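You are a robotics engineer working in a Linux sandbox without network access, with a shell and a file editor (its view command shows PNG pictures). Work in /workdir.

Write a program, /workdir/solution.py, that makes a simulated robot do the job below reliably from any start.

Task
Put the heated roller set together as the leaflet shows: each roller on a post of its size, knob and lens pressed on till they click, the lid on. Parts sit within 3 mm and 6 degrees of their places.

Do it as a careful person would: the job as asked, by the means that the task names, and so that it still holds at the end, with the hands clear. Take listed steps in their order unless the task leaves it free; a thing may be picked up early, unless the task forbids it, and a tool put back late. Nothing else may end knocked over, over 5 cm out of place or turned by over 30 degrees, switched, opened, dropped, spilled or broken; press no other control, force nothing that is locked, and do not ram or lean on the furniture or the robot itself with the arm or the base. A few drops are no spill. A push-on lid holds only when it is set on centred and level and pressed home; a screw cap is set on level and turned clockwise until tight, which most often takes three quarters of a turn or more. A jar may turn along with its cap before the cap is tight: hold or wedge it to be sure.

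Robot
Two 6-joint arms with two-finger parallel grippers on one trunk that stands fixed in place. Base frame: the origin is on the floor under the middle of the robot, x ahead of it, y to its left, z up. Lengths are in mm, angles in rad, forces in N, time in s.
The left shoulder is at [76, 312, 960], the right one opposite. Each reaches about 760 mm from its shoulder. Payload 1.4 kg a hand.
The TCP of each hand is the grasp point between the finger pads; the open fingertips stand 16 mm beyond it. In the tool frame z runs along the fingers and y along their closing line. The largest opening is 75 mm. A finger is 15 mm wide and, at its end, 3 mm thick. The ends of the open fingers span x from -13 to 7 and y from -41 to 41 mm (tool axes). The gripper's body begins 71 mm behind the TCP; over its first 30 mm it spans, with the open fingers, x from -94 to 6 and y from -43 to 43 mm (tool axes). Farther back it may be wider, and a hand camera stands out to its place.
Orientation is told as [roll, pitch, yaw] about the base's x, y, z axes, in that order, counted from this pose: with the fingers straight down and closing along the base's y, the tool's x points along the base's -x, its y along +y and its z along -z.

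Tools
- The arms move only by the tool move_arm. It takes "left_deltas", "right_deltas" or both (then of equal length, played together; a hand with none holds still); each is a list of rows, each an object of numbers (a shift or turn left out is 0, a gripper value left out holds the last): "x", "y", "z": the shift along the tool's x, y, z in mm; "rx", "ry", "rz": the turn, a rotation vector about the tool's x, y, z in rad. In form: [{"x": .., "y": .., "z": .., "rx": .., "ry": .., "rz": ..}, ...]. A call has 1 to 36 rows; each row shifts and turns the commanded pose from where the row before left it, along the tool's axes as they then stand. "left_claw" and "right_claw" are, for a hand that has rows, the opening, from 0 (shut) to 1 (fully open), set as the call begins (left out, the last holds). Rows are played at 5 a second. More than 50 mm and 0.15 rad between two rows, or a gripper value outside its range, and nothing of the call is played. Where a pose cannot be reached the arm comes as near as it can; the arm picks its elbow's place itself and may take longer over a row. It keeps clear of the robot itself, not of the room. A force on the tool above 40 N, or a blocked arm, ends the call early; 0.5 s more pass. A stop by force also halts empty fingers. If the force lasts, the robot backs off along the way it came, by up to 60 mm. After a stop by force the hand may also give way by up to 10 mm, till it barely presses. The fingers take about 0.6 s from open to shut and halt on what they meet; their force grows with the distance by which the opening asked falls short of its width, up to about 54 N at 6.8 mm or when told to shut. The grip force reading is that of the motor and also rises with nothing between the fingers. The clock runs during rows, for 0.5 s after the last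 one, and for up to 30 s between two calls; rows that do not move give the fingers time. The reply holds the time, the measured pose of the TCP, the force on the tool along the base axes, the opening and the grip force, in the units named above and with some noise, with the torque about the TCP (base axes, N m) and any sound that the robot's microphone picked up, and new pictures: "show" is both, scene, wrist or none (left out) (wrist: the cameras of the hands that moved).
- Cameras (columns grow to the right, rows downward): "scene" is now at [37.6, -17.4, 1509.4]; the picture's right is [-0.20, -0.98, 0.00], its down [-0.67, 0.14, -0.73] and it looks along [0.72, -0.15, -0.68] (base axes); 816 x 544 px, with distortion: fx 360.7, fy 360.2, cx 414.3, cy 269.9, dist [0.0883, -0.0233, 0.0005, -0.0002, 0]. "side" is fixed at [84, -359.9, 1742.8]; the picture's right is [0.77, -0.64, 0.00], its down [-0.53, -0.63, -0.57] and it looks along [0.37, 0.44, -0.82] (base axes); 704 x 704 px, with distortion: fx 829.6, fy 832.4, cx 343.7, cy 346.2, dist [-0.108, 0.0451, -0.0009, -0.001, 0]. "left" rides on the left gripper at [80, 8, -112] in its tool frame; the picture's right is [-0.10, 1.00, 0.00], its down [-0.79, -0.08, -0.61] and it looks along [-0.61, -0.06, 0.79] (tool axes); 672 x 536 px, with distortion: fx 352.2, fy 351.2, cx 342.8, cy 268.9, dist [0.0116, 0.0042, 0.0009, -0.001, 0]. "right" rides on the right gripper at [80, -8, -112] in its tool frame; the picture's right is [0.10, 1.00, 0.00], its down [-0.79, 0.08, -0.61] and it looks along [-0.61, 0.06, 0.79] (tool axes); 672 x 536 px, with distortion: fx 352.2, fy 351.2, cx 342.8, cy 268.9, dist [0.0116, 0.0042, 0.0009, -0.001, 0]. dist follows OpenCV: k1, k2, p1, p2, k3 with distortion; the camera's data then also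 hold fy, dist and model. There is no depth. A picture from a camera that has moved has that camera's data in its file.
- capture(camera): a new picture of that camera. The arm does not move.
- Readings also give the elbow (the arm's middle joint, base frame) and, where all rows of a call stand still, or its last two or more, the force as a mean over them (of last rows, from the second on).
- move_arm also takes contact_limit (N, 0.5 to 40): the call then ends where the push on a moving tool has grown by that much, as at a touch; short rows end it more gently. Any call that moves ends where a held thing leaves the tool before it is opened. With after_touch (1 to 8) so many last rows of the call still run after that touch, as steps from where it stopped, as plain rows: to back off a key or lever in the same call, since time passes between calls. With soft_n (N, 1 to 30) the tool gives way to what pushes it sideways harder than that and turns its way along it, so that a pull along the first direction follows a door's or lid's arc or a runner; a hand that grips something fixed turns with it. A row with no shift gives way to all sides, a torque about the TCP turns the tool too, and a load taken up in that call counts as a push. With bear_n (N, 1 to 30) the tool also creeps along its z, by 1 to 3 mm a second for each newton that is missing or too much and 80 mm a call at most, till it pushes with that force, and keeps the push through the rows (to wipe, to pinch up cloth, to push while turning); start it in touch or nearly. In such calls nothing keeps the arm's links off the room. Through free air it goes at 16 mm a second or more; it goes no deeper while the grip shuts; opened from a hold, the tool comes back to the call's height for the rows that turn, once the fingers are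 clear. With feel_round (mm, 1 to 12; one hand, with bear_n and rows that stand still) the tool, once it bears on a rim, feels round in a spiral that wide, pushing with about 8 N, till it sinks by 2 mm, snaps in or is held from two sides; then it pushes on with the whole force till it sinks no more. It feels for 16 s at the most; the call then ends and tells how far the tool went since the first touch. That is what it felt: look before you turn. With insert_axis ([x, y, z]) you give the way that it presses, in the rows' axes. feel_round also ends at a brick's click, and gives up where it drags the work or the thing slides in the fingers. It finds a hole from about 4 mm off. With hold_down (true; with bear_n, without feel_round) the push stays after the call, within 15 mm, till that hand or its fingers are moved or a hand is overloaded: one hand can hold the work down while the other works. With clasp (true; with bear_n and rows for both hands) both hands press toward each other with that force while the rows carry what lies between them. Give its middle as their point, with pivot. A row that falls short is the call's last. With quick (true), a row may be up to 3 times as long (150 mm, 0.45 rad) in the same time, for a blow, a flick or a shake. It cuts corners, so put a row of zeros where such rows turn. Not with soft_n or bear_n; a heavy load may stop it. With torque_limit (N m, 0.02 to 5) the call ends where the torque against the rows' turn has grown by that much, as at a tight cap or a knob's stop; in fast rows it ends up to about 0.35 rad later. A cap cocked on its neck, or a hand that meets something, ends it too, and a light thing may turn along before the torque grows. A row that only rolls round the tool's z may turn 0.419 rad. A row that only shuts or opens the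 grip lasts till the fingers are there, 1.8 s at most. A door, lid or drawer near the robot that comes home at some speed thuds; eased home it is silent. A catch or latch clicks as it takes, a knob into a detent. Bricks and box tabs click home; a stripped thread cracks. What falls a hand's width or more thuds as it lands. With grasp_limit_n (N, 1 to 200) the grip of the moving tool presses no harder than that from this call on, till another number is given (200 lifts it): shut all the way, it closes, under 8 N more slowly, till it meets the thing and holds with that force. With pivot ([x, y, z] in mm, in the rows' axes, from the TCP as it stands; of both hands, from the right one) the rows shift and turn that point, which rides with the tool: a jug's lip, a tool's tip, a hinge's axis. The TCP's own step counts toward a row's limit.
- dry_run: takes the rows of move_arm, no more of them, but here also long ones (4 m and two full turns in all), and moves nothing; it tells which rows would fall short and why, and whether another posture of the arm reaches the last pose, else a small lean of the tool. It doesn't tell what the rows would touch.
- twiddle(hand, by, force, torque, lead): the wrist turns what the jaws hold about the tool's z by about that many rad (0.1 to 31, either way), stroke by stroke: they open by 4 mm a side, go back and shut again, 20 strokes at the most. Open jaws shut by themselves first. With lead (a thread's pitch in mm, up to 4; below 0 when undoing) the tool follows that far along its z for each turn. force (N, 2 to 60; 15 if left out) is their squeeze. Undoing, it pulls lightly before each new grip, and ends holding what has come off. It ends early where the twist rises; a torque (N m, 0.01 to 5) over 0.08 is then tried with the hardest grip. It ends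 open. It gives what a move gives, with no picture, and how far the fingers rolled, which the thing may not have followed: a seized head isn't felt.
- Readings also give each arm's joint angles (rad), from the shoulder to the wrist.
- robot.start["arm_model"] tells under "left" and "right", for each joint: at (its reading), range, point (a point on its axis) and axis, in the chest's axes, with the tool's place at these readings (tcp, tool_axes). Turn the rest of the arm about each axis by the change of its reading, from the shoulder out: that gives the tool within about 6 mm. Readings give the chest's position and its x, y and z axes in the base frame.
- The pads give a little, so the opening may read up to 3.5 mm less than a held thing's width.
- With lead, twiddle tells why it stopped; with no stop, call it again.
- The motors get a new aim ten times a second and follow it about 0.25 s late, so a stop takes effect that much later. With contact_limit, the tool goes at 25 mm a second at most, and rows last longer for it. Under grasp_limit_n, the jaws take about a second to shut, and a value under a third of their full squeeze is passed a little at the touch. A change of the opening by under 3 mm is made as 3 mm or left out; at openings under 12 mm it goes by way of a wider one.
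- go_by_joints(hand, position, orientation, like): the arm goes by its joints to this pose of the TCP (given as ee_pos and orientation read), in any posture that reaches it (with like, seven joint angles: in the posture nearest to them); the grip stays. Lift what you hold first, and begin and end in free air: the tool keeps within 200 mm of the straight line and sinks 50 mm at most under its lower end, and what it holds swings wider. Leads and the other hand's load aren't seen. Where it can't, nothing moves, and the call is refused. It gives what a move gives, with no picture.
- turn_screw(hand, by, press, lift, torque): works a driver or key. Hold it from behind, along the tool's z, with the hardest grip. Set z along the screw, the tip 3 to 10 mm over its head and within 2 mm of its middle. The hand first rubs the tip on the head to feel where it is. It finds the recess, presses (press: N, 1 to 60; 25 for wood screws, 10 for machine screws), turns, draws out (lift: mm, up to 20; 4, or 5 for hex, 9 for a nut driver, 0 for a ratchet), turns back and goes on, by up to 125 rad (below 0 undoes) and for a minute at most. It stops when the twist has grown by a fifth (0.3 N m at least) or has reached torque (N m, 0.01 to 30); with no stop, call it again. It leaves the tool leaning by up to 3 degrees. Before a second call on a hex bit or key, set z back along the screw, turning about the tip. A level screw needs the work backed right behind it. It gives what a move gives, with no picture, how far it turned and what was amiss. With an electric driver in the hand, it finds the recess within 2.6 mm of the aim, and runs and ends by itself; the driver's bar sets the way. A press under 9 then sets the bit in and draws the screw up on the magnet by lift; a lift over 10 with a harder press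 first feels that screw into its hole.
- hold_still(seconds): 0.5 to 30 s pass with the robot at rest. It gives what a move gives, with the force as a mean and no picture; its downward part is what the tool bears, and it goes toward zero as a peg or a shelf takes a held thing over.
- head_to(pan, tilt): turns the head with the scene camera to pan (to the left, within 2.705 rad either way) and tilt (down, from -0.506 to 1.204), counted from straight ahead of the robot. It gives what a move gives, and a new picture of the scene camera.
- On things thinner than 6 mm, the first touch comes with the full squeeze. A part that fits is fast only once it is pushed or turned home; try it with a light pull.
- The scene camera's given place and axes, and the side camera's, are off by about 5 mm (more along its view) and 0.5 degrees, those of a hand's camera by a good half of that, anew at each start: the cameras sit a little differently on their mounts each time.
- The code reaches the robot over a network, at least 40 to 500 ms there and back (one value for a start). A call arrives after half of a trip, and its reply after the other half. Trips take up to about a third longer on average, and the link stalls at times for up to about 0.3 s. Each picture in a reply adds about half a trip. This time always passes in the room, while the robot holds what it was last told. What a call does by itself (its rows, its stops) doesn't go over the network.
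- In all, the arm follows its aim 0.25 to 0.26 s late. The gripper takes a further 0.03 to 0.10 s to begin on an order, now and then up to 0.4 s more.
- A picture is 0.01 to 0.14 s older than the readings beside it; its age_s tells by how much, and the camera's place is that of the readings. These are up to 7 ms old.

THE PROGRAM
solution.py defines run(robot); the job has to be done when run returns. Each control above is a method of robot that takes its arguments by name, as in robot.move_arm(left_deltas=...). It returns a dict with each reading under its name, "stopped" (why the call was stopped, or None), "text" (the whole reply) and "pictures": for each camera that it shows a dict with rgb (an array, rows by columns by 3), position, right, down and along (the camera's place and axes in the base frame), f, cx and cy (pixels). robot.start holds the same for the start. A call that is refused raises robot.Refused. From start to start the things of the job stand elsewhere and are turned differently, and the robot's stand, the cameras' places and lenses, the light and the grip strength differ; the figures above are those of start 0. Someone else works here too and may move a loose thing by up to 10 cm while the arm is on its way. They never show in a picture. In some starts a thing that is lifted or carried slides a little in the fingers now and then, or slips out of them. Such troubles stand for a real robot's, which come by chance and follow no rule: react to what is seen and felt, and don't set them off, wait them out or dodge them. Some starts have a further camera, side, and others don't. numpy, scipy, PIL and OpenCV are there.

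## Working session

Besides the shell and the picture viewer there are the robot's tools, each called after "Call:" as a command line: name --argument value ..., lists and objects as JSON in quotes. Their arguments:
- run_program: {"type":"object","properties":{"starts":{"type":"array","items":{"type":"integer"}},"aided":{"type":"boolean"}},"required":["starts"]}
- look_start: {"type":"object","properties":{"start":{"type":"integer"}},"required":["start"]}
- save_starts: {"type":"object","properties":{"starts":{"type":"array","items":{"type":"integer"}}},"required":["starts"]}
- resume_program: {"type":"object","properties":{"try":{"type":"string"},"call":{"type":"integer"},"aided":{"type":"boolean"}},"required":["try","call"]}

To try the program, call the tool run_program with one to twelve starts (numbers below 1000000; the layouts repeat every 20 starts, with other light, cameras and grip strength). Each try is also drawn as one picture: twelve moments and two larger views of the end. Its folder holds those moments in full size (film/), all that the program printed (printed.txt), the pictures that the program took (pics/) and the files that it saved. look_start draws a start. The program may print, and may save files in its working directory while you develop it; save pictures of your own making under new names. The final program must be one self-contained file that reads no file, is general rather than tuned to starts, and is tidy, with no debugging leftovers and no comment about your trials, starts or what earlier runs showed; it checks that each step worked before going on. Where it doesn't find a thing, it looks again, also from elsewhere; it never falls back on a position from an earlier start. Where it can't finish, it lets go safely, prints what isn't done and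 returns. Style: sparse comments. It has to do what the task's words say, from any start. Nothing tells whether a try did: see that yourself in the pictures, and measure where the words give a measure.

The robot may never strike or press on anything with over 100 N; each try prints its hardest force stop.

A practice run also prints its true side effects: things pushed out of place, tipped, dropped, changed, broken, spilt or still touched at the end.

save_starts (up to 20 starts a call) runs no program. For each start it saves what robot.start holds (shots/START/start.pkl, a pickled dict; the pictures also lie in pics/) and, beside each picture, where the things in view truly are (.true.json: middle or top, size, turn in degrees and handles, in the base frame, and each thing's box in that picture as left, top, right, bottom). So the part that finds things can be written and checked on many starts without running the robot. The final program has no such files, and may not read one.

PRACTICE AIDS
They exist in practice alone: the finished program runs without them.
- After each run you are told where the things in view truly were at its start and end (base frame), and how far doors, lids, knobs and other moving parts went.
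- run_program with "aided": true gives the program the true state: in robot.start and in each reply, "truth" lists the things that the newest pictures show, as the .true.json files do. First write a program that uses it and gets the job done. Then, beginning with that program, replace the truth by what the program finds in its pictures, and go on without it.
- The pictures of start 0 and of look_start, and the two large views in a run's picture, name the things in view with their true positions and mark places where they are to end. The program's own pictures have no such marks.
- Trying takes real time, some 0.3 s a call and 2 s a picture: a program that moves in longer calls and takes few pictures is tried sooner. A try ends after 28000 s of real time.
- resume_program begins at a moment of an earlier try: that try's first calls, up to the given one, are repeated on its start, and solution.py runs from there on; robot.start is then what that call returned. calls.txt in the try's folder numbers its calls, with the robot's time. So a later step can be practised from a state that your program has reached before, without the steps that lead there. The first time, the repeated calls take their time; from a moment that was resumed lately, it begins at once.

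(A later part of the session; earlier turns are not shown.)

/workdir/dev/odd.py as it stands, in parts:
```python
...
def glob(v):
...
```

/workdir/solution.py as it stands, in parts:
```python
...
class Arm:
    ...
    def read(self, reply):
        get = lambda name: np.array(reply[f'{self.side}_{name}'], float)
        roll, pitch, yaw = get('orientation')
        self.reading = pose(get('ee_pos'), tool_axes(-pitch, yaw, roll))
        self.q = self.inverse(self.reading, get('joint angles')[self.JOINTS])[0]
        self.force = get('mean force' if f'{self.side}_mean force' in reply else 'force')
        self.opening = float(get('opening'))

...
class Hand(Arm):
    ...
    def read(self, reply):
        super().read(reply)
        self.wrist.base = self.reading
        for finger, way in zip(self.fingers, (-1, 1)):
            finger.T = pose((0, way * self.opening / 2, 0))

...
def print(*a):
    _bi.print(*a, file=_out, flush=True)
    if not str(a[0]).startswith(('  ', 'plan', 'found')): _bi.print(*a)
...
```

```bash
cd /workdir; cat src/f_bench.py
```

```text
class Hand(Arm):
    """An arm with the frames of its tool, camera and fingers as they truly lie. The wrist's frame holds
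    what the six joints' offsets and the mount make of the reading, the tool's the rest of the error."""
    REST = spread(2.5, .5)

    def __init__(self, robot, side, world):
        self.world = world
        self.offsets, self.effect = Frame(world, doubt=vec(.8, 1, 1.2, 2, 2, 3) * DEG), 0
        self.wrist = Frame(world, doubt=spread(4, 1))
        self.tool = Frame(world, self.wrist, doubt=self.REST)
        self.fingers = [Frame(world, self.tool, solids=finger_shape(way)) for way in (-1, 1)]
        super().__init__(robot, side)
        mount = inv(self.reading) @ camera_pose(robot.start['pictures'][side])
        self.camera = Frame(world, self.tool, mount, spread(2.5, .3))
        self.pieces = [*self.fingers, Frame(world, self.tool, solids=palm_shape())]
        shapes = [piece.solids for piece in self.pieces]
        self.skins = [np.vstack([solid.skin(step) for solid, step in zip(solids, steps)]) for solids, steps in zip(
            [*shapes[:2], shapes[2] + camera_shape(*mount[:3, 3])], [(5, 10, 16), (5, 10, 16), (16, 25, 10, 14)])]
        self.looked, self.load = self.reading, None
        self.outward = np.sign(self.pivots[1][1])
        self.home = pose(self.pivots[1] * (1, 1, 0) + (210, 50 * self.outward, 1010), tool_axes(10 * DEG, 0))

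    def read(self, reply):
        super().read(reply)
        self.wrist.base = self.reading
        for finger, way in zip(self.fingers, (-1, 1)):
            finger.T = pose((0, way * self.opening / 2, 0))

    def play(self, *arguments, **options):
        reply = super().play(*arguments, **options)
        if self.load and not self.grips(self.load):
            part, self.load = self.load, None
            self.world.attach(part, None)
            part.known = False
            raise Trouble(f'the {part.name} has slipped out')
        return reply

    def grips(self, part):
        return part.width - 5.5 < self.opening < part.width + 3

    def points(self, opening):
        return np.vstack([skin + (0, way * opening / 2, 0) for skin, way in zip(self.skins, (-1, 1, 0))])

    def aim(self, T):
        """The reading at which the tool truly lies at T."""
        return T @ inv(self.tool.pose) @ self.reading

    def drift(self):
        """Carries the tool's error over to a new posture. On the way its load may have slid down."""
        far, angle = apart(self.reading, self.looked)
        way, world = far + 200 * angle, self.world
        effect = np.kron(np.eye(2), self.reading[:3, :3].T) @ self.forward(self.q)[1]
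        world.follow(self.wrist, self.offsets, effect - self.effect)
        kept = np.exp(-(way / 300) ** 2)
        world.follow(self.tool, self.tool, (kept - 1) * np.eye(6))
        world.loosen(self.tool, self.REST * np.sqrt(1 - kept ** 2) + spread(.3, .07) * min(way + .1, 16) ** .5)
        if self.load:
            world.loosen(self.load, spread(UP * min(far / 40, 3), 0))
        self.looked, self.effect = self.reading, effect


class Part(Frame):
    """grip: the height on the part, and how far along the pads it lies. stops: the heights over its seat at
    which it is lined up, to within play; the last lies 5 mm over the edge that it has to pass."""

    def __init__(self, world, name, solids, seat, width, grip, stops, play, clicks=False):
        super().__init__(world, solids=solids, name=name)
        self.seat, self.width, self.grip, self.stops, self.play = seat, width, grip, stops, play
        self.clicks = clicks
        self.known = self.offered = self.done = False
        corners = np.vstack([solid.corners for solid in solids])
        self.height, self.half = corners[:, 2].max(), abs(corners[:, :2]).max(0)
        self.round = abs(self.half[0] - self.half[1]) < 1
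        self.wide = min(width + 22, 75)
        self.on_side = pose((-self.height / 2, 0, self.half[0]), turn((0, np.pi / 2, 0)))
        self.skin = np.vstack([solid.skin(max(6, solid.radius / 8)) for solid in solids])

    def spins(self, T):
        """Whether at T it is the same from all sides."""
        return self.round and not lies(T)


def grid(span, step):
    line = np.arange(-(span // step), span // step + 1) * step
    return np.stack(np.meshgrid(line, line, [0.]), -1).reshape(-1, 3)


class Bench:
    """What stands where, as the cameras tell it."""

    def __init__(self, robot):
        self.robot = robot
        world = self.world = World()
        self.hands = self.left, self.right = [Hand(robot, side, world) for side in ('left', 'right')]
        self.table = Frame(world)
        self.heater = Frame(world, solids=heater_shape(), name='heater')
        self.heater.known = False
        self.parts = [Part(world, size + ' roller', roller_shape(size), vec(x, SIZES[size][6], DECK),
                           2 * SIZES[size][1], (54, 2), [POST + 5], 2) for size in SIZES for x in POST_ROWS]
        self.parts += [Part(world, 'pin cup', cup_shape(), CUP_RING, 38, (38, 6), [14], 1.4),
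                       Part(world, 'lens', lens_shape(), SOCKET, 13.5, (13, 12), [11], .9, True),
                       Part(world, 'knob', knob_shape(), SHAFT, 25.5, (12, 10), [15], 1, True),
                       Part(world, 'lid', lid_shape(), LID_SEAT, 69, (83, 10), [72, RIM + 7], 1.3)]
        self.failures = []
        self.random = np.random.default_rng(0)

    def seat(self, part):
        return self.heater.pose @ pose(part.seat)

    def unseen(self, view):
        return [piece for hand in self.hands if hand.camera is not view.camera for piece in hand.pieces]

    def take_in(self, view):
        """Fits all to a picture. If it fits poorly, the camera, the heater or a load may lie farther off than thought."""
        world, skip = self.world, self.unseen(view)
        start = world.save()
        world.fit(view, skip)
        found = lambda: np.prod(world.tally(world.things()))
        for change, group, least, poor, good in ((self.turn_camera, self.obstacles(), 14, .7, .45),
                                                 (self.jolt_camera, self.obstacles(), 70, .3, .6),
                                                 (self.move_heater, self.assembly(), 70, .3, .6),
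                                                 (self.slide_load, self.loads(), 14, .87, .6)):
            count, share = world.tally(group)
            if count >= least and share < poor:
                first, before, seen = world.save(), found(), world.seen
                world.restore(start)
                change(view)
                changed = world.save()
                world.fit(view, skip)
                if found() > before + 7 + .06 * count and world.tally(group)[1] > good:
                    print('     took', change.__name__, round(before), round(found()))  #dev
                    start = changed
                else:
                    world.restore(first)
                    world.seen = seen
        gone, seen = world.missing(), world.seen
        if gone:
            world.restore(start)
            world.fit(view, skip + gone)
            world.seen = {**seen, **world.seen}

    def scatter(self, view, things, T, doubt):
        """The move, in the axes T, that lays the things' colours best on the picture."""
        edges = Edges(view, things, [thing for thing in self.world.things() if thing not in things], 9).telling()
        best = np.eye(4)
        for scale, depth in ((2.5, 5), (.6, 3), (.2, 2)) * (len(edges.points) > 5):
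            steps = self.random.uniform(-scale, scale, (1200, 6)) * doubt
            moves = np.tile(np.eye(4), (len(steps), 1, 1))
            moves[1:, :3, 3], moves[1:, :3, :3] = steps[1:, :3], Rotation.from_rotvec(steps[1:, 3:]).as_matrix()
            best = best @ moves[view.likeness(edges, T @ best @ moves @ inv(T), depth).argmax()]
        return best

    def turn_camera(self, view):
        tool, world, cov = view.camera.parent, self.world, self.world.cov
        move = self.scatter(view, self.obstacles(), tool.pose, world.doubt(tool, self.heater) + spread(1.5, .5))
        world.tell(tool, self.heater, inv(self.heater.pose) @ tool.pose @ inv(move), spread(.1, .01))
        world.cov = cov

    def jolt_camera(self, view):
        self.world.loosen(view.camera.parent, spread(7, 1.5))
        self.turn_camera(view)

    def move_heater(self, view):
        self.heater.T = self.heater.T @ self.scatter(view, self.assembly(), self.heater.pose, spread((40, 40, 0), UP * 4))
        self.world.loosen(self.heater, spread((5, 5, 0), UP * 3))

    def slide_load(self, view):
        for part in self.loads():
            part.T = self.scatter(view, [part], part.parent.pose, spread((3, 0, 3), (0, 5, 0))) @ part.T
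            A = adjoint(inv(part.T))
            self.world.cov[part.slot, part.slot] += A * spread((2, .3, 2), (.5, 3, .5)) ** 2 @ A.T

    def loads(self):
        """The held parts that reach far enough out of the fingers to show how they lie."""
        return [hand.load for hand in self.hands if hand.load and hand.load.height > 30]

    def obstacles(self, but=None):
        return [thing for thing in self.world.things() if thing.parent in (self.table, self.heater) and thing is not but]

    def assembly(self):
        return [thing for thing in self.obstacles() if self.heater in (thing, thing.parent)]

    def find_heater(self, view):
        """Two of its ring marks give a guess at its place and height; the fit tells which guess holds."""
        world, eye = self.world, view.camera.at
        rings = [(size[0], vec(x, size[6], DECK), size[5] - 3) for size in SIZES.values() for x in POST_ROWS]
        rays = {colour: [ray / -ray[2] for ray in view.blobs(colour) if ray[2] < -.1] for colour, _, _ in rings}
        guesses = []
        for (one, a, _), (other, b, _) in itertools.combinations(rings, 2):
            for ra, rb in itertools.product(rays[one], rays[other]):
                drop = norm(b - a) / (norm(rb - ra) + 1e-9)
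                if one != other and 90 < drop < 600:
                    T = upright((0, 0, 0), np.arctan2(*(rb - ra)[1::-1]) - np.arctan2(*(b - a)[1::-1]))
                    guesses.append(shifted(T, eye + drop * ra - place(T, a)))
        if not guesses:
            return False
        guesses, score = np.array(guesses), 0
        around = np.array([turn(UP * k * np.pi / 4)[0] for k in range(8)])
        for colour, middle, radius in rings:
            for kind, r, weight in ((colour, radius, 1), ('white', radius + 10, .25)):
                points = np.einsum('mij,nj->mni', guesses[:, :3, :3], middle + r * around) + guesses[:, None, :3, 3]
                share = view.sample(cv2.GaussianBlur(view.share(kind), (0, 0), 2), view.project(points))
                score = score + weight * np.sqrt(share.mean(1))
        saved, best = world.save(), (.55, None)
        for T in guesses[np.argsort(-score)[:6]]:
            world.put(self.table, None, T, spread(40, UP * 10))
            world.put(self.heater, self.table, np.eye(4), 0)
            world.fit(view, self.unseen(view))
            count, share = world.seen.get(self.heater, (0, 0))
            if count > 40 and share > best[0]:
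                best = share, world.save()
            world.restore(saved)
            if best[0] > .8:
                break
        world.restore(best[1] or saved)
        return self.heater.known

    def guesses(self, part, view, stance, yaws):
        """Places on the table or the heater where a part's colour fits in this stance, the best first."""
        eye, others, found = view.camera.at, self.obstacles(part), []
        depth, middle = max(2.5, part.half[0] / 10), place(stance, UP * part.height / 2)[2]
        rays = view.blobs(part.solids[0].colour) if part.round else view.blobs('violet', 200)
        for ray, (ground, level) in itertools.product(rays, ((self.table, 0), (self.heater, DECK))):
            foot = eye + ray * (ground.at[2] + level + middle - eye[2]) / ray[2] - UP * middle
            if ray[2] > -.1 or not self.within_reach(foot):
                continue
            shifts = grid(1.4 * middle + 6, depth * 1.2)
            if level:
                shifts = shifts[self.gap(foot + shifts - UP * 6, [self.heater]) < 0]
            shifts = shifts[self.gap(foot + shifts + UP * (8 + part.half[0] * bool(level)), others) > part.half[0] - 4]
            moves = np.tile(np.eye(4), (len(shifts), 1, 1))
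            moves[:, :3, 3] = shifts
            for yaw in yaws if len(moves) else ():
                part.parent, part.T = None, upright(foot, yaw * DEG) @ stance
                edges = Edges(view, [part], spacing=5 if part.round else 10).telling()
                if len(edges.points) > 5:
                    score = view.likeness(edges, moves, depth) / max(len(edges.points), .7 * edges.whole)
                    found.append((score.max(), ground, inv(ground.pose) @ shifted(part.T, shifts[score.argmax()])))
        return [guess[1:] for guess in sorted(found, key=lambda guess: -guess[0]) if guess[0] > .2]

    def tries(self, part, view, fallen):
        """Where to try a part: in its seat, standing elsewhere, and lying either way round. With each
        come its doubt, and the share of its edges that is enough to try no further."""
        if part.offered:
            yield self.heater, pose(part.seat), spread(1, 1.5), .6
        for ground, T in self.guesses(part, view, np.eye(4), [0] if part.round else np.arange(-90, 90, 7.5))[:4]:
            yield ground, T, spread((5, 5, .5), 0 if part.round else UP * 6), .8
        if fallen and part.round:
            for ground, T in self.guesses(part, view, part.on_side, range(0, 360, 15))[:3]:
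                for flip in (np.eye(4), pose(UP * part.height, np.diag([1, -1, -1]))):
                    yield ground, T @ flip, spread((.5, 4, 4), (8, 0, 0)), 1

    def find(self, part, view, fallen=False):
        """Looks for a part. Edges that it takes from its twin don't count, and if it lies, an end has to show."""
        world, best = self.world, (0, None, self.world.seen)
        saved, others = world.save(), [thing for thing in world.things() if thing is not part]
        twins = [thing for thing in others if thing.name == part.name]
        twins_found = lambda *more: sum(np.prod(seen) for seen in world.match(view, twins, [*others, *more]).values())
        before = twins_found()
        for ground, T, doubt, enough in self.tries(part, view, fallen):
            world.put(part, ground, T, doubt)
            world.fit(view, others)
            count, share = world.tally([part])
            share = (count * share + twins_found(part) - before) / max(count, .4 * Edges(view, [part]).whole + 1)
            sideways = lies(T) and abs(unit(place(inv(part.pose), view.camera.at) - UP * part.height / 2)[2]) < .4
            print('      try', part.name, part.at, lies(T) and round(heading(part.pose) / DEG), count, round(share, 2)) if fallen else 0  #dev
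            if count >= 10 and share > .6 and count * (share - .5) > best[0] and not sideways:
                best = count * (share - .5), world.save(), {**best[2], **world.seen}
                if share > enough:
                    break
            world.restore(saved)
        world.restore(best[1] or saved)
        world.seen = best[2]
        return best[1] is not None

    def within_reach(self, point):
        return min(norm(point - hand.pivots[1]) for hand in self.hands) < 790

    def gap(self, points, things):
        """About how far each point is from the nearest of the things."""
        gaps = np.full(len(points), 60.)
        for thing in things:
            local = place(inv(thing.pose), points)
            for solid in thing.solids:
                near = np.linalg.norm(local - solid.middle, axis=1) < solid.radius + 60
                gaps[near] = np.minimum(gaps[near], solid.gap(local[near]))
        return gaps
```

```bash
cd /workdir; cat src/g_moves.py
```

```text
class Mover(Bench):
    """Looking, and moving a hand without touching anything. Poses here are the true ones."""

    def look(self, hand):
        reply = hand.play([], 1, show='wrist')
        for each in self.hands:
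            each.read(reply)
            each.drift()
        view = View(reply['pictures'][hand.side], hand.camera)
        if self.heater.known:
            self.take_in(view)
            self.notice(view)
            dev_look(self, hand, view, reply)  #dev
        return view

    def notice(self, view):
        """Finds anew what has been moved on the table, if the rest of the picture fits."""
        gone = [part for part in self.world.missing() if part in self.parts and part.parent is self.table]
        count, share = self.world.tally([thing for thing in self.obstacles() if thing not in gone])
        for part in gone if count > 40 and share > .6 else ():
            before = part.at  #dev
            self.find(part, view)
            print('     notice', part.name, part.at - before)  #dev

    def sees(self, thing, least=.35):
        count, share = self.world.tally([thing])
        return count * share >= 8 and share >= least

    def gaps(self, hand, T, opening, but=None):
        """The room between the hand at T and the table, and each thing on it."""
        points = place(T, hand.points(opening))
        return vec(points[:, 2].min() - self.table.at[2] + 3, *[self.gap(points, [thing]).min() for thing in self.obstacles(but)])

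    def hidden(self, hand, T, part, foot):
        """How far other parts reach into the sight of a part at foot, for the hand at T."""
        line = np.linspace(place(T, hand.camera.T[:3, 3]), foot + UP * 10, 25)
        others = [thing for thing in self.obstacles(part) if thing is not self.heater]
        return max(part.half[0] - self.gap(line, others).min(), 0) * part.round

    def safe_height(self, hand, goal):
        """How high the tool has to pass on its way to the goal."""
        points = hand.points(hand.opening)
        if hand.load:
            points = np.vstack([points, place(hand.load.T, hand.load.skin)])
        first, height = hand.tool.pose, -np.inf
        boxes = [place(thing.pose, solid.corners) for thing in self.obstacles() for solid in thing.solids]
        boxes = [(box.min(0) - 15, box.max(0) + 15) for box in boxes]
        for share in np.linspace(0, 1, int(apart(first, goal)[0] / 25) + 3):
            T = between(first, goal, share)
            cloud = place(T, points)
            for low, high in boxes:
                over = ((cloud[:, :2] > low[:2]) & (cloud[:, :2] < high[:2])).all(1)
                if over.any():
                    height = max(height, T[2, 3] + high[2] + 3 - cloud[over, 2].min())
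        return height

    def travel(self, hand, goal, **options):
        """Up, across and down; by way of the hand's home if it has to turn far."""
        if goal is not hand.home and apart(hand.tool.pose, goal)[1] > 85 * DEG:
            self.travel(hand, hand.home)
        height = self.safe_height(hand, goal)
        ways = [shifted(T, UP * (height - T[2, 3])) for T in (hand.tool.pose, goal) if T[2, 3] < height - 1]
        hand.move(*[hand.aim(T) for T in (*ways, goal)], **options)

    def rise(self, hand, height):
        hand.move(shifted(hand.reading, UP * height), step=10)

    def other(self, hand):
        return self.hands[hand is self.left]

    def park(self, hand):
        if apart(hand.tool.pose, hand.home)[0] > 60:
            self.travel(hand, hand.home)

    def vantage(self, hand, point, distance, slope, aside, clear=4 * DEG):
        """The tool's pose from which its camera sees the point so far clear of the fingers; None if out of reach."""
        azimuth = hand.bearing(point) + aside
        R = tool_axes(max(58 * DEG + clear - slope, 0), azimuth)
        for far in distance + np.arange(0, 130, 20):
            eye = point - far * vec(np.cos(slope) * np.cos(azimuth), np.cos(slope) * np.sin(azimuth), -np.sin(slope))
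            T = pose(eye - R @ hand.camera.T[:3, 3], R)
            if hand.bend(hand.aim(T)) > .8 and self.gaps(hand, T, 75).min() > 25 and T[2, 3] > self.table.at[2] + 125:
                return T

    def lookouts(self, part=None, foot=None):
        """Hands and poses to look from: first those with the best sight of a part's place, then all over the bench."""
        if part and self.within_reach(foot):
            views = [(hand, self.vantage(hand, foot + UP * 25, 270, slope * DEG, aside * DEG))
                     for slope, aside in ((45, 0), (45, 25), (45, -25), (35, 0), (35, 40), (35, -40))
                     for hand in sorted(self.hands, key=lambda hand: norm(hand.pivots[1] - foot))]
            yield from sorted((view for view in views if view[1] is not None), key=lambda view: self.hidden(*view, part, foot))[:4]
        for x, y, lean, azimuth in ((370, 130, 24, -12), (270, 130, 0, -12), (350, 400, 24, 20), (450, 130, 35, -25)):
            for hand in self.hands:
                yield hand, pose((x, y * hand.outward, 1010), tool_axes(lean * DEG, azimuth * DEG * hand.outward))

    def visit(self, hand, T):
        self.park(self.other(hand))
        self.travel(hand, T, **hand.claw(75))
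        return self.look(hand)

    def close_in(self, hand, frame, goal, within, twist=None):
        """Brings a frame that rides with the hand to its goal, going by the readings."""
        for step in range(5):
            miss, angle = goal() - frame.at, twist and twist()
            miss[2] *= abs(miss[2]) > 1.5 * within + .5
            if max(norm(miss), 90 * abs(angle or 0)) < within or norm(miss) > 6 and step > 2:
                break
            if norm(miss) > 6:
                hand.move(upright(frame.at + miss, angle or 0) @ pose(-frame.at) @ hand.reading, step=8)
            else:
                hand.nudge(frame.at, miss, angle)

    def align(self, hand, eye, frame, goal, within, twist=None):
        """Looks and corrects till a frame that rides with the hand stands over its goal."""
        for left in range(5, -1, -1):
            miss = goal() - frame.at
            print('    align', -miss, twist and round(twist() / DEG, 1))  #dev
            if max(norm(miss[:2]), 90 * abs(twist()) if twist else 0) < within * (1 if left > 2 else 1.7):
                return
            if left:
                self.close_in(hand, frame, goal, within * .8, twist)
                self.look(eye)
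        raise Trouble(f'the {hand.side} hand could not be lined up')


# How a hand may lean against a part's axis. With the first ones the part can stand, with the others only lie.
LEANS = np.r_[16:61:4, 75, 90, 105, 120, 132, -48, -60, -75, -90, -105, -120] * DEG
STANDING = abs(LEANS - 38 * DEG) < 25 * DEG
HANDLING = 2.5  # what it costs to take a part up once more


class Planner(Mover):
    """Chooses the hand for a part and how it leans. A part keeps its lean in the hand from start to end."""

    def tilt(self, T, lean):
        return lean - np.sign(lean) * np.pi / 2 * lies(T)

    def hold(self, part, T, lean, azimuth):
        """The tool's pose with the pads round the part at T."""
        R = tool_axes(self.tilt(T, lean), azimuth if part.spins(T) else azimuth + half_turn(heading(T) - azimuth))
        height = part.grip[0] if lean in LEANS[STANDING] else part.height / 2
        depth = max(part.grip[1], (19 - part.half[0]) * lies(T))
        return pose(place(T, UP * height) - R[:, 2] * depth, R)

    def asides(self, part, T, lean, straight):
        """How far aside from the straight way a hand may come to the part at T."""
        if lies(T):
            return [2 * half_turn((heading(T) + np.pi * (lean < 0) - straight) / 2)] * int(abs(lean) > 45 * DEG)
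        if lean not in LEANS[STANDING]:
            return []
        return vec(0, 10, -10, 20, -20, 30, -30, 45, -45, 60, -60) * DEG if part.round else [half_turn(heading(T) - straight)]

    def holds(self, hand, part, T, opening):
        """For each lean: what the best hold on the part at T costs, and its azimuth."""
        straight = hand.bearing(T[:3, 3])
        table = np.full((len(LEANS), 2), np.inf)
        for row, lean in zip(table, LEANS):
            for aside in self.asides(part, T, lean, straight):
                goal = self.hold(part, T, lean, straight + aside)
                if abs(aside) >= row[0]:
                    break
                bend = min(hand.bend(hand.aim(shifted(goal, UP * z))) for z in (0, max(part.stops[0], 50)))
                if not bend:
                    if aside == 0:
                        break
                    continue
                gaps = self.gaps(hand, goal, opening, part)
                cost = abs(aside) + 3 * max(.95 - bend, 0) + .04 * (np.maximum(8 - gaps, 0) ** 2).sum()
                cost += .1 * self.hidden(hand, shifted(goal, UP * part.stops[0]), part, T[:3, 3])
                if gaps.min() > 0 and cost < row[0]:
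                    row[:] = cost, straight + aside
        table[:, 0] += 2 * (self.tilt(T, LEANS) - 24 * DEG) ** 2
        if not part.round:  # fingers that lie too flat get no firm hold on the lid's handle
            table[LEANS > 54 * DEG, 0] += 3 * HANDLING
        for failed, lean in self.failures:
            table[:, 0] += .6 * (failed is hand) * (abs(LEANS - lean) < 6 * DEG)
        return table

    def spots(self, part, *hands, beyond=-12, room=35):
        """Free places on the table, among those where things have stood; the handiest first."""
        hull = ConvexHull(self.footprints)
        points = grid(400, 15) + (*self.footprints.mean(0), self.table.at[2])
        points = points[(points[:, :2] @ hull.equations[:, :2].T + hull.equations[:, 2]).max(1) < beyond]
        foot = part.skin[part.skin[:, 2] < 3] + UP * 10
        for point in sorted(points, key=lambda point: sum(norm(point - hand.pivots[1]) ** 2 for hand in hands)):
            T = upright(point, np.mean([hand.bearing(point) for hand in (hands[0], *hands)]))
            if self.gap(place(T, foot), self.obstacles(part)).min() > (room if part.round else 15):
                yield T

    def beds(self, part, *hands):
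        """Places to lay a fallen part on: crosswise before one hand, which can then raise it, or in line for both."""
        for spot in itertools.islice(self.spots(part, *hands, beyond=30), 0, 12, 5):
            for aside in (0, 180) if hands[1:] else (-105, -90, 90, 105):
                yield spot @ pose(R=turn(UP * aside * DEG)) @ part.on_side

    def plan(self, part):
        """The first leg of the best way to the seat: the lean, the azimuths at both ends, the hand, and the
        spot if the leg ends on the table."""
        places = [part.pose, self.seat(part)]
        holds = lambda T, opening=part.wide: [self.holds(hand, part, T, opening) for hand in self.hands]
        table = np.array([holds(places[0]), holds(places[1], min(part.width + 7, 75))])
        taker = self.hands[table[1, :, :, 0].min(1).argmin()]
        giver = self.hands[table[0, :, :, 0][:, STANDING].min(1).argmin()]
        stages = [[], itertools.islice(self.spots(part, taker, giver), 0, 18, 3)]
        if lies(part.pose) and table[0].min() < np.inf:
            stages += [self.beds(part, *hands) for hands in ([self.left], [self.right], self.hands)]
        for stage, spots in enumerate(stages):
            for spot in spots:
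                places, table = places + [spot], np.vstack([table, [holds(spot)]])
            legs = table[:, None, ..., 0] + table[..., 0] + HANDLING
            rest = np.where(np.arange(len(places)) == 1, 0, np.inf)
            for _ in range(4):
                rest = np.minimum(rest, (legs.min((2, 3)) + rest).min(1))
            if rest[0] < (np.inf if stage else table[:2, ..., 0].min((1, 2)).sum() + 2 * HANDLING):
                break
        else:
            raise Trouble(f'no hand can take the {part.name} to its place')
        end, k, lean = np.unravel_index((legs[0] + rest[:, None, None]).argmin(), legs[0].shape)
        print('plan', part.name, self.hands[k].side, round(rest[0], 1), vec(LEANS[lean], *table[[0, end], k, lean, 1]) / DEG, end > 1 and (places[end][:3, 3], round(heading(places[end]) / DEG)))  #dev
        return LEANS[lean], *table[[0, end], k, lean, 1], self.hands[k], places[end] if end > 1 else None
```

```bash
cd /workdir; cat src/h_job.py src/z_dev.py
```

```text
class Job(Planner):
    def survey(self):
        """Finds the heater and the parts, and lets each hand see how it truly lies."""
        for count, (hand, T) in enumerate(self.lookouts(), 1):
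            view = self.visit(hand, T)
            if self.heater.known or self.find_heater(view):
                for part in self.parts:
                    part.known or self.find(part, view)
                if count >= 2 and all(part.known for part in self.parts):
                    break
        if not self.heater.known:
            raise Trouble('the heater was not found')
        self.footprints = np.vstack([place(thing.pose, thing.solids[0].corners) for thing in self.obstacles()])[:, :2]
        print('found', [(part.name[:3], part.at.round().tolist()) for part in self.parts if part.known], self.heater.at)  #dev

    def search(self, part):
        """Looks for a part from one place after another, till a second view bears out the first."""
        foot = vec(*part.at[:2], self.table.at[2] + DECK * (part.parent is self.heater))
        for hand, T in self.lookouts(part, foot):
            view = self.visit(hand, T)
            if self.sees(part, .5):
                break
            if not part.known or part in self.world.missing():
                part.known = False
                self.find(part, view, fallen=True)
        if not part.known:
            raise Trouble(f'the {part.name} was not found')

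    def confirm(self, part, view, planned):
        """Makes sure that a part still stands where the plan has it."""
        if not self.sees(part):
            part.known = False
            self.find(part, view)
        if not part.known or apart(part.pose, planned)[0] > 15:
            raise Trouble(f'the {part.name} is not where it was')

    def pick(self, hand, part, lean, azimuth):
        planned = part.pose
        goal = lambda z=0: shifted(self.hold(part, part.pose, lean, azimuth), UP * z)
        twist = None if part.spins(planned) else lambda: half_turn(heading(part.pose) - heading(hand.tool.pose))
        over = place(planned, part.skin)[:, 2].max() + 24 - goal()[2, 3]
        self.park(self.other(hand))
        self.travel(hand, goal(over + 22), **hand.claw(part.wide))
        self.confirm(part, self.look(hand), planned)
        if self.gaps(hand, goal(), part.wide, part).min() < -2:
            raise Trouble(f'something is in the way of the {part.name}')
        hand.move(hand.aim(goal(over)), step=10)
        self.confirm(part, self.look(hand), planned)
        self.align(hand, hand, hand.tool, lambda: goal(over)[:3, 3], min((part.wide - part.width) / 2.5 + .1, 6), twist)
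        hand.move(hand.aim(goal()), step=8)
        self.close_in(hand, hand.tool, lambda: goal()[:3, 3], min(.8 + part.height / 40, 2), twist)
        print('    grasp miss', hand.tool.at - goal()[:3, 3])  #dev
        if norm(hand.tool.at - goal()[:3, 3]) > 7:
            raise Trouble(f'the fingers do not get round the {part.name}')
        hand.grip(0)
        print('    opening', hand.opening)  #dev
        if not hand.grips(part):
            hand.grip(part.wide)
            raise Trouble(f'the {part.name} is not in the grip')
        self.world.loosen(part, spread((1.2, 1.2, .3), 1))
        self.look(hand)
        self.world.attach(part, hand.tool)
        self.world.loosen(part, spread(.3, .5))
        hand.load = part

    def carry_pose(self, hand, T, azimuth):
        """The tool's pose at which its load is at T."""
        part = hand.load
        R = T[:3, :3] @ part.T[:3, :3].T
        spin = azimuth - heading(R)
        if not lies(T):
            R = turn(UP * (spin if part.round else spin - half_turn(spin))) @ R
        return pose(T[:3, 3] - R @ part.T[:3, 3], R)

    def touch_down(self, hand, T, azimuth):
        """Tells whether the load has come to rest at T."""
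        hand.move(hand.aim(self.carry_pose(hand, shifted(T, -4 * UP), azimuth)), step=6, learn=False)
        hand.push(-5 * UP)
        off = hand.load.at - T[:3, 3]
        print('    down', off, hand.load.pose[:2, 2] * 57, hand.force)  #dev
        return norm(off[:2]) < 5.5 and off[2] < 3.3

    def threaded(self, hand, T, azimuth):
        """Lets a roller down a little way first, so that it bears only lightly if it has missed its post."""
        hand.move(hand.aim(self.carry_pose(hand, shifted(T, UP * (POST - 15)), azimuth)), step=6, learn=False)
        off = hand.load.at - T[:3, 3]
        print('    threaded', off)  #dev
        return norm(off[:2]) < 6 and off[2] < POST - 6

    def line_up(self, hand, eye, T, azimuth):
        """Brings the load to T, just over an edge, and dips it past that edge."""
        part = hand.load
        for z in (6, 0) if part.at[2] > T()[2, 3] + 10 else (0,):
            hand.move(hand.aim(self.carry_pose(hand, shifted(T(), UP * z), azimuth)), step=8)
        self.close_in(hand, part, lambda: T()[:3, 3], 2.5, self.twist(part))
        self.look(eye)
        count, share = self.world.tally(self.assembly())
        if count >= 14 and share < .25:
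            raise Trouble('the heater is not where it was')
        self.align(hand, eye, part, lambda: T()[:3, 3], part.play, self.twist(part))
        hand.nudge(part.at, T()[:3, 3] - UP * 8 - part.at)
        aside = (T()[:3, 3] - part.at) * (1, 1, 0)
        print('    dipped', part.at - T()[:3, 3])  #dev
        if norm(aside) > 1.3 * part.play:
            hand.nudge(part.at, aside)

    def insert(self, hand, eye, azimuth):
        """Lowers the load into its seat; anew and a little nearer or farther if it comes to rest on an edge."""
        part, stops = hand.load, hand.load.stops
        for ahead in (0, 0, 1.5, -1.5, 3, -3):
            at = lambda z: shifted(self.seat(part), turn(UP * azimuth) @ (ahead, 0, z))
            for z in stops:
                self.line_up(hand, eye, lambda: at(z), azimuth)
            stops = stops[-1:]
            if stops[0] < POST or self.threaded(hand, at(0), azimuth):
                down = self.touch_down(hand, self.seat(part), azimuth)
                if down if part.round else self.centre(hand, eye):
                    return
            hand.relax()
            self.rise(hand, max(at(stops[0])[2, 3] - part.at[2], 0))
            self.world.loosen(part, spread(.7, 1.5))
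        raise Trouble(f'the {part.name} does not go in')

    def twist(self, part):
        return None if part.round else lambda: half_turn(heading(self.heater.pose) - heading(part.pose))

    def centre(self, hand, eye):
        """The rim leaves the lid some room, so it is lifted a little, lined up and set down again."""
        lid = hand.load
        corners = lid.solids[0].corners[lid.solids[0].corners[:, 2] < .1]
        for within in (1.3, 1.3, 1.7, 2):
            self.look(eye)
            print('    corners', place(inv(self.seat(lid)) @ lid.pose, corners)[:, 2].max())  #dev
            if place(inv(self.seat(lid)) @ lid.pose, corners)[:, 2].max() > RIM - 1.5:
                break
            if self.seated(lid, within):
                return True
            hand.relax()
            self.align(hand, eye, lid, lambda: place(self.seat(lid), UP * 3), 1, self.twist(lid))
            hand.nudge(lid.at, place(self.seat(lid), -3 * UP) - lid.at)
        return False

    def watch(self, eye, point):
        """The lid blinds the hand that holds it, so the other one looks on."""
        for aside in (10, 0, -10):
            T = self.vantage(eye, point + UP * 45, 400, 32 * DEG, aside * DEG * -eye.outward, 12 * DEG)
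            if T is not None:
                return self.travel(eye, T, **eye.claw(75))
        raise Trouble('the heater cannot be watched')

    def open_up(self, hand, part):
        """Takes the push off, and opens the fingers as far as there is room."""
        hand.relax()
        hand.load = None
        openings = np.linspace(part.wide, min(part.width + 7, 75), 4)
        hand.grip(next((o for o in openings if self.gaps(hand, hand.tool.pose, o, part).min() > 2), openings[-1]))

    def press(self, part):
        """Presses a part home with the shut fingertips. They come down on a slant, so that the part tips
        towards the robot if at all, and rock it upright till it clicks."""
        ways = [(cost + 3 * lean, lean, azimuth, hand) for hand in self.hands
                for lean, (cost, azimuth) in zip(LEANS, self.holds(hand, part, shifted(part.pose, UP * 10), 0))]
        cost, lean, azimuth, hand = min(ways, key=lambda way: way[0])
        if cost == np.inf:
            raise Trouble(f'no hand can press the {part.name}')
        self.way = hand, lean
        print('plan press', hand.side, lean / DEG, azimuth / DEG)  #dev
        R, ahead = tool_axes(lean, azimuth), turn(UP * azimuth)
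        slant = ahead @ (.3, 0, 1)
        goal = lambda z: pose(part.at + UP * part.height + slant * z - R @ (5, 0, 16), R)
        self.park(self.other(hand))
        self.travel(hand, goal(25), **hand.claw(0))
        self.look(hand)
        hand.move(hand.aim(goal(8)), step=8)
        self.close_in(hand, hand.tool, lambda: goal(8)[:3, 3], 2.5)
        self.look(hand)
        self.align(hand, hand, hand.tool, lambda: goal(8)[:3, 3], 1.2)
        for z in (0, -3):
            hand.nudge(hand.tool.at, slant * min(goal(z)[2, 3] - hand.tool.at[2], 0))
        for force in ((0, 0, -5), (-1, 0, -17), (2, 0, -20), (4, 0, -20), (1, 3, -22), (1, -3, -22), (0, 0, -26)):
            if not hand.snapped:
                hand.push(ahead @ force)
                print('    press', -force[2], hand.force, hand.snapped, hand.tool.at - goal(0)[:3, 3])  #dev
        hand.relax()
        self.rise(hand, 35)
        self.world.loosen(part, spread(1, 2))
        self.check(hand, part)
        if not hand.snapped:
            raise Trouble(f'the {part.name} has not clicked')

    def seated(self, part, within=2.4):
        """The seats of the round parts leave them no room to lie aside, so only the lid has to be centred.
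        The knob and the lens are too small to be measured closely; their click tells the rest."""
        T = inv(self.seat(part)) @ part.pose
        off = T[:3, 3]
        print('    seated?', off, T[:2, 2] * 57, round(half_turn(heading(T)) / DEG, 1), self.world.seen.get(part))  #dev
        centred = norm(off[:2]) < 4 if part.round else norm(off[:2]) < within and abs(half_turn(heading(T))) < 3 * DEG
        high, tilt = (3.6, 8) if part.clicks else (2.7, 5)
        return centred and abs(off[2]) < high and T[2, 2] > np.cos(tilt * DEG)

    def pass_on(self, hand, part, spot, azimuth):
        """Puts the load down on the table."""
        world, spot = self.world, inv(self.table.pose) @ spot
        self.park(self.other(hand))
        self.travel(hand, self.carry_pose(hand, shifted(self.table.pose @ spot, UP * 18), azimuth))
        self.look(hand)
        self.touch_down(hand, self.table.pose @ spot, azimuth)
        self.open_up(hand, part)
        world.attach(part, self.table)
        world.loosen(part, spread(1, 3))
        if not lies(spot):
            flat = upright(part.T[:3, 3] * (1, 1, 0), heading(part.T))
            world.tell(part, self.table, flat, spread((99, 99, .3), (.1, .1, 99)))
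        self.rise(hand, 40)
        self.look(hand)

    def fit_in(self, hand, part, azimuth):
        world, eye = self.world, hand
        seat = self.seat(part)
        self.travel(hand, self.carry_pose(hand, shifted(seat, UP * (part.stops[0] + 16)), azimuth))
        if not part.round:
            eye = self.other(hand)
            self.watch(eye, seat[:3, 3])
        self.look(eye)
        self.insert(hand, eye, azimuth)
        self.open_up(hand, part)
        world.attach(part, self.heater)
        world.loosen(part, spread(1.5, 2))
        world.loosen(self.heater, spread((.7, .7, 0), UP * .3))
        part.offered = True
        self.rise(hand, 40)
        self.check(eye, part)

    def check(self, eye, part):
        """A part that isn't seen in its seat has to be looked for."""
        view = self.look(eye)
        if not (self.sees(part, .5) and self.seated(part)):
            part.known = False
            self.find(part, view)

    def in_place(self, part):
        return part.known and part.parent is self.heater and self.seated(part)

    def advance(self, part):
        """One step towards having the part in its place."""
        if not part.known:
            return self.search(part)
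        if self.in_place(part):
            return self.press(part)
        lean, here, there, hand, spot = self.plan(part)
        self.way = hand, lean
        self.pick(hand, part, lean, here)
        if spot is None:
            self.fit_in(hand, part, there)
        else:
            self.pass_on(hand, part, spot, there)

    def put_aside(self, hand):
        part, standing = hand.load, self.way[1] in LEANS[STANDING]
        for room in (35, 12):
            for T in self.spots(part, hand, room=room) if standing else self.beds(part, hand):
                goal = self.carry_pose(hand, T, heading(T))
                if hand.bend(hand.aim(goal)) and self.gaps(hand, goal, part.wide)[1:].min() > room / 4:
                    return self.pass_on(hand, part, T, heading(T))
        raise Trouble(f'there is no room for the {part.name}')

    def free_hands(self):
        """Puts down what a hand still holds, and lifts the hands clear."""
        for hand in self.hands:
            if hand.load:
                self.put_aside(hand)
            elif self.table.at[2] and self.gaps(hand, hand.tool.pose, hand.opening).min() < 15:
                self.rise(hand, 45)

    def recover(self, part):
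        """Clears the hands and looks at the heater. Every other time the part is looked for afresh."""
        self.failures.append(self.way)
        self.free_hands()
        if part.known:
            self.visit(*next(self.lookouts(part, self.seat(part)[:3, 3])))
            part.known = len(self.failures) % 2 == 1 and part not in self.world.missing()

    def finish(self, part):
        self.failures, self.way = [], (None, 0)
        self.left.snapped = self.right.snapped = False
        for _ in range(16):
            try:
                self.advance(part)
            except Trouble as trouble:
                if len(self.failures) > 5:
                    raise
                print(f'Trying again: {trouble}.')
                self.recover(part)
            if self.in_place(part) and (not part.clicks or self.left.snapped or self.right.snapped):
                doubt = spread((.6 * part.play, .6 * part.play, .4), (.5, .5, 99))
                self.world.tell(part, self.heater, upright(part.seat, heading(part.T)), doubt)
                part.done = True
                return
        raise Trouble(f'the {part.name} could not be put in its place')

    def assemble(self):
        self.survey()
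        for part in self.parts:
            self.finish(part)


def run(robot):
    job = Job(robot)
    try:
        job.assemble()
    except (Trouble, robot.Refused) as trouble:
        print(f'Stopped: {trouble}.')
    try:
        job.free_hands()
        for hand in job.hands:
            job.park(hand)
    except (Trouble, robot.Refused) as trouble:
        print(f'The hands could not be cleared: {trouble}.')
    left = [part.name for part in job.parts if not part.done]
    print('Not done: ' + ', '.join(left) + '.' if left else 'The roller set is put together.')




import pickle as _pk, time as _tm, traceback as _tb, builtins as _bi
_out = open('log.txt', 'w')
def print(*a):
    _bi.print(*a, file=_out, flush=True)
    if not str(a[0]).startswith(('  ', 'plan', 'found')): _bi.print(*a)
class _Log:
    def __init__(s, robot):
        s._r = robot; s.start = robot.start; s.Refused = robot.Refused; s.calls = []; s.truth = {}
        s._f = open('calls.pkl', 'wb'); s._put(('start', {}, robot.start))
    def _put(s, x):
        r = dict(x[2]); pics = {}
        for k, p in r.get('pictures', {}).items():
            pics[k] = dict(p, rgb=cv2.imencode('.png', p['rgb'])[1])
        r['pictures'] = pics; _pk.dump((x[0], x[1], r), s._f); s._f.flush()
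    def __getattr__(s, n):
        def f(**k):
            r = getattr(s._r, n)(**k); s.calls.append(n); s._put((n, k, r)); s.last = r
            if r.get('stopped'): print('   #%d STOPPED' % len(s.calls), r['stopped'][:150])
            if r.get('heard'): print('   #%d heard' % len(s.calls), r['heard'])
            return r
        return f
_run = run
def run(robot):
    np.set_printoptions(precision=1, suppress=True, linewidth=200)
    t = _tm.time(); r = _Log(robot)
    try: _run(r)
    except Exception: print(_tb.format_exc())
    print('calls', len(r.calls), 'clock', r.last['clock'], 'real', round(_tm.time() - t), 'cpu', round(_tm.process_time()))


def dev_look(B,H,v,reply):
    n=len(B.robot.calls);rgb=reply['pictures'][H.side if H else 'scene']['rgb']
    im=np.ascontiguousarray(rgb[:,:,::-1]);im=cv2.resize(im,None,fx=1.5,fy=1.5,interpolation=cv2.INTER_CUBIC)
    sk=B.unseen(v);e=Edges(v,[t for t in B.world.things() if t not in sk],sk)
    if len(e.points):
        o,s=v.seek(e,np.full(len(e.points),2.5))
        for u,oo,ss in zip(e.pixels,o,s):cv2.circle(im,tuple(((u+.5)*1.5-.5).round().astype(int).tolist()),1,(0,255,0) if ss>.1 and abs(oo)<1.2 else (0,0,255),-1)
    cv2.imwrite('o%03d.jpg'%n,im)
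    F=B.world.frames
    with open('states.pkl','ab') as f:_pk.dump((n,H.side if H else 'scene',[(fr.name,fr.known,fr.pose,F.index(fr.parent) if fr.parent else -1,fr.T,fr.base) for fr in F],B.world.cov.astype('f4'),[h.load and F.index(h.load) for h in B.hands]),f)
    tr='';T=reply.get('truth') or []
    he=[t for t in T if 'heater' in t['name']]
    if he:B.robot.truth['h']=he[0]
    he=B.robot.truth.get('h')
    for h in B.hands:
        c=[t for t in T if h.load and h.load.name.split()[-1]==t['name'].split()[-1]]
        if c and he:
            p=place(inv(B.heater.pose)@h.load.pose,UP*h.load.height/2);p=place(upright(vec(*he['centre'][:2],748),half_turn((he['yaw']+90)*DEG)),p)
            t=min(c,key=lambda t:norm(p-t['centre']));tr=f" | err {p-t['centre']} tilt {t['tilt']}/{np.arccos(min(1,h.load.pose[2,2]))/DEG:.1f}"
    print('    look #%d'%n,H.side[0] if H else 's',numbers(inv(H.reading)@H.tool.pose)*np.r_[1,1,1,57,57,57],H.tool.T[:3,3],' '.join(f'{t.name[:3]}:{c}/{s:.1f}' for t,(c,s) in B.world.seen.items() if t.name)+tr)
```

```bash
cd /workdir; cat > dev/final.sh <<'E'
#!/bin/sh
cd /workdir
python3 - <<'P'
import glob,re
t='\n\n\n'.join(''.join(l for l in open(f) if not l.rstrip().endswith('#dev')).strip('\n') for f in sorted(glob.glob('src/[a-y]_*.py')))+'\n'
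assert '\n\n\n\n' not in t
open('solution.py','w').write(t)
for i,l in enumerate(t.split('\n'),1):
    if len(l)>120 or l!=l.rstrip(): print(i,len(l),l)
P
python3 -m py_compile solution.py; wc solution.py; md5sum solution.py
E
chmod +x dev/final.sh; dev/final.sh; python3 -m pyflakes solution.py 2>&1 | head; python3 - <<'E'
import ast,collections
t=ast.parse(open('/workdir/solution.py').read())
used=collections.Counter()
for n in ast.walk(t):
    if isinstance(n,ast.Name) and isinstance(n.ctx,ast.Load): used[n.id]+=1
    if isinstance(n,ast.Attribute) and isinstance(n.ctx,ast.Load): used[n.attr]+=1
for n in ast.walk(t):
    if isinstance(n,(ast.FunctionDef,ast.ClassDef)) and not used[n.name]: print('unused def',n.name)
    if isinstance(n,ast.Attribute) and isinstance(n.ctx,ast.Store) and not used[n.attr]: print('unused attr',n.attr)
    if isinstance(n,ast.Name) and isinstance(n.ctx,ast.Store) and not used[n.id]: print('unused name',n.id)
for f in ast.walk(t):
    if isinstance(f,ast.FunctionDef):
        loads={n.id for n in ast.walk(f) if isinstance(n,ast.Name) and isinstance(n.ctx,ast.Load)}
        st={n.id for n in ast.walk(f) if isinstance(n,ast.Name) and isinstance(n.ctx,ast.Store)}|{a.arg for a in f.args.args}
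        u=st-loads-{'_','self'}
        if u: print(f.name,u)
E
grep -n 'print\|open(' solution.py
```

```text
241 121         change[joints] = np.linalg.solve(J.T @ J + 300 * np.eye(len(rows)), J.T @ np.r_[shift, 100 * (twist or 0)][rows])
840 122         """Fits all to a picture. If it fits poorly, the camera, the heater or a load may lie farther off than thought."""
889 122         self.heater.T = self.heater.T @ self.scatter(view, self.assembly(), self.heater.pose, spread((40, 40, 0), UP * 4))
903 121         return [thing for thing in self.world.things() if thing.parent in (self.table, self.heater) and thing is not but]
1042 130         return vec(points[:, 2].min() - self.table.at[2] + 3, *[self.gap(points, [thing]).min() for thing in self.obstacles(but)])
1101 131             yield from sorted((view for view in views if view[1] is not None), key=lambda view: self.hidden(*view, part, foot))[:4]
1160 126         return vec(0, 10, -10, 20, -20, 30, -30, 45, -45, 60, -60) * DEG if part.round else [half_turn(heading(T) - straight)]
 1540  9238 75028 solution.py
4534c5e900b4786a2950dc6b60999001  solution.py
python3.13: No module named pyflakes
unused def swing
unused name _
unused name _
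unused name _
unused name _
unused name _
unused name _
unused name _
unused name _
unused name _
unused name _
unused name _
unused name _
unused name _
unused name _
unused name _
1190:        hull = ConvexHull(self.footprints)
1191:        points = grid(400, 15) + (*self.footprints.mean(0), self.table.at[2])
1243:        self.footprints = np.vstack([place(thing.pose, thing.solids[0].corners) for thing in self.obstacles()])[:, :2]
1512:                print(f'Trying again: {trouble}.')
1532:        print(f'Stopped: {trouble}.')
1538:        print(f'The hands could not be cleared: {trouble}.')
1540:    print('Not done: ' + ', '.join(left) + '.' if left else 'The roller set is put together.')
```

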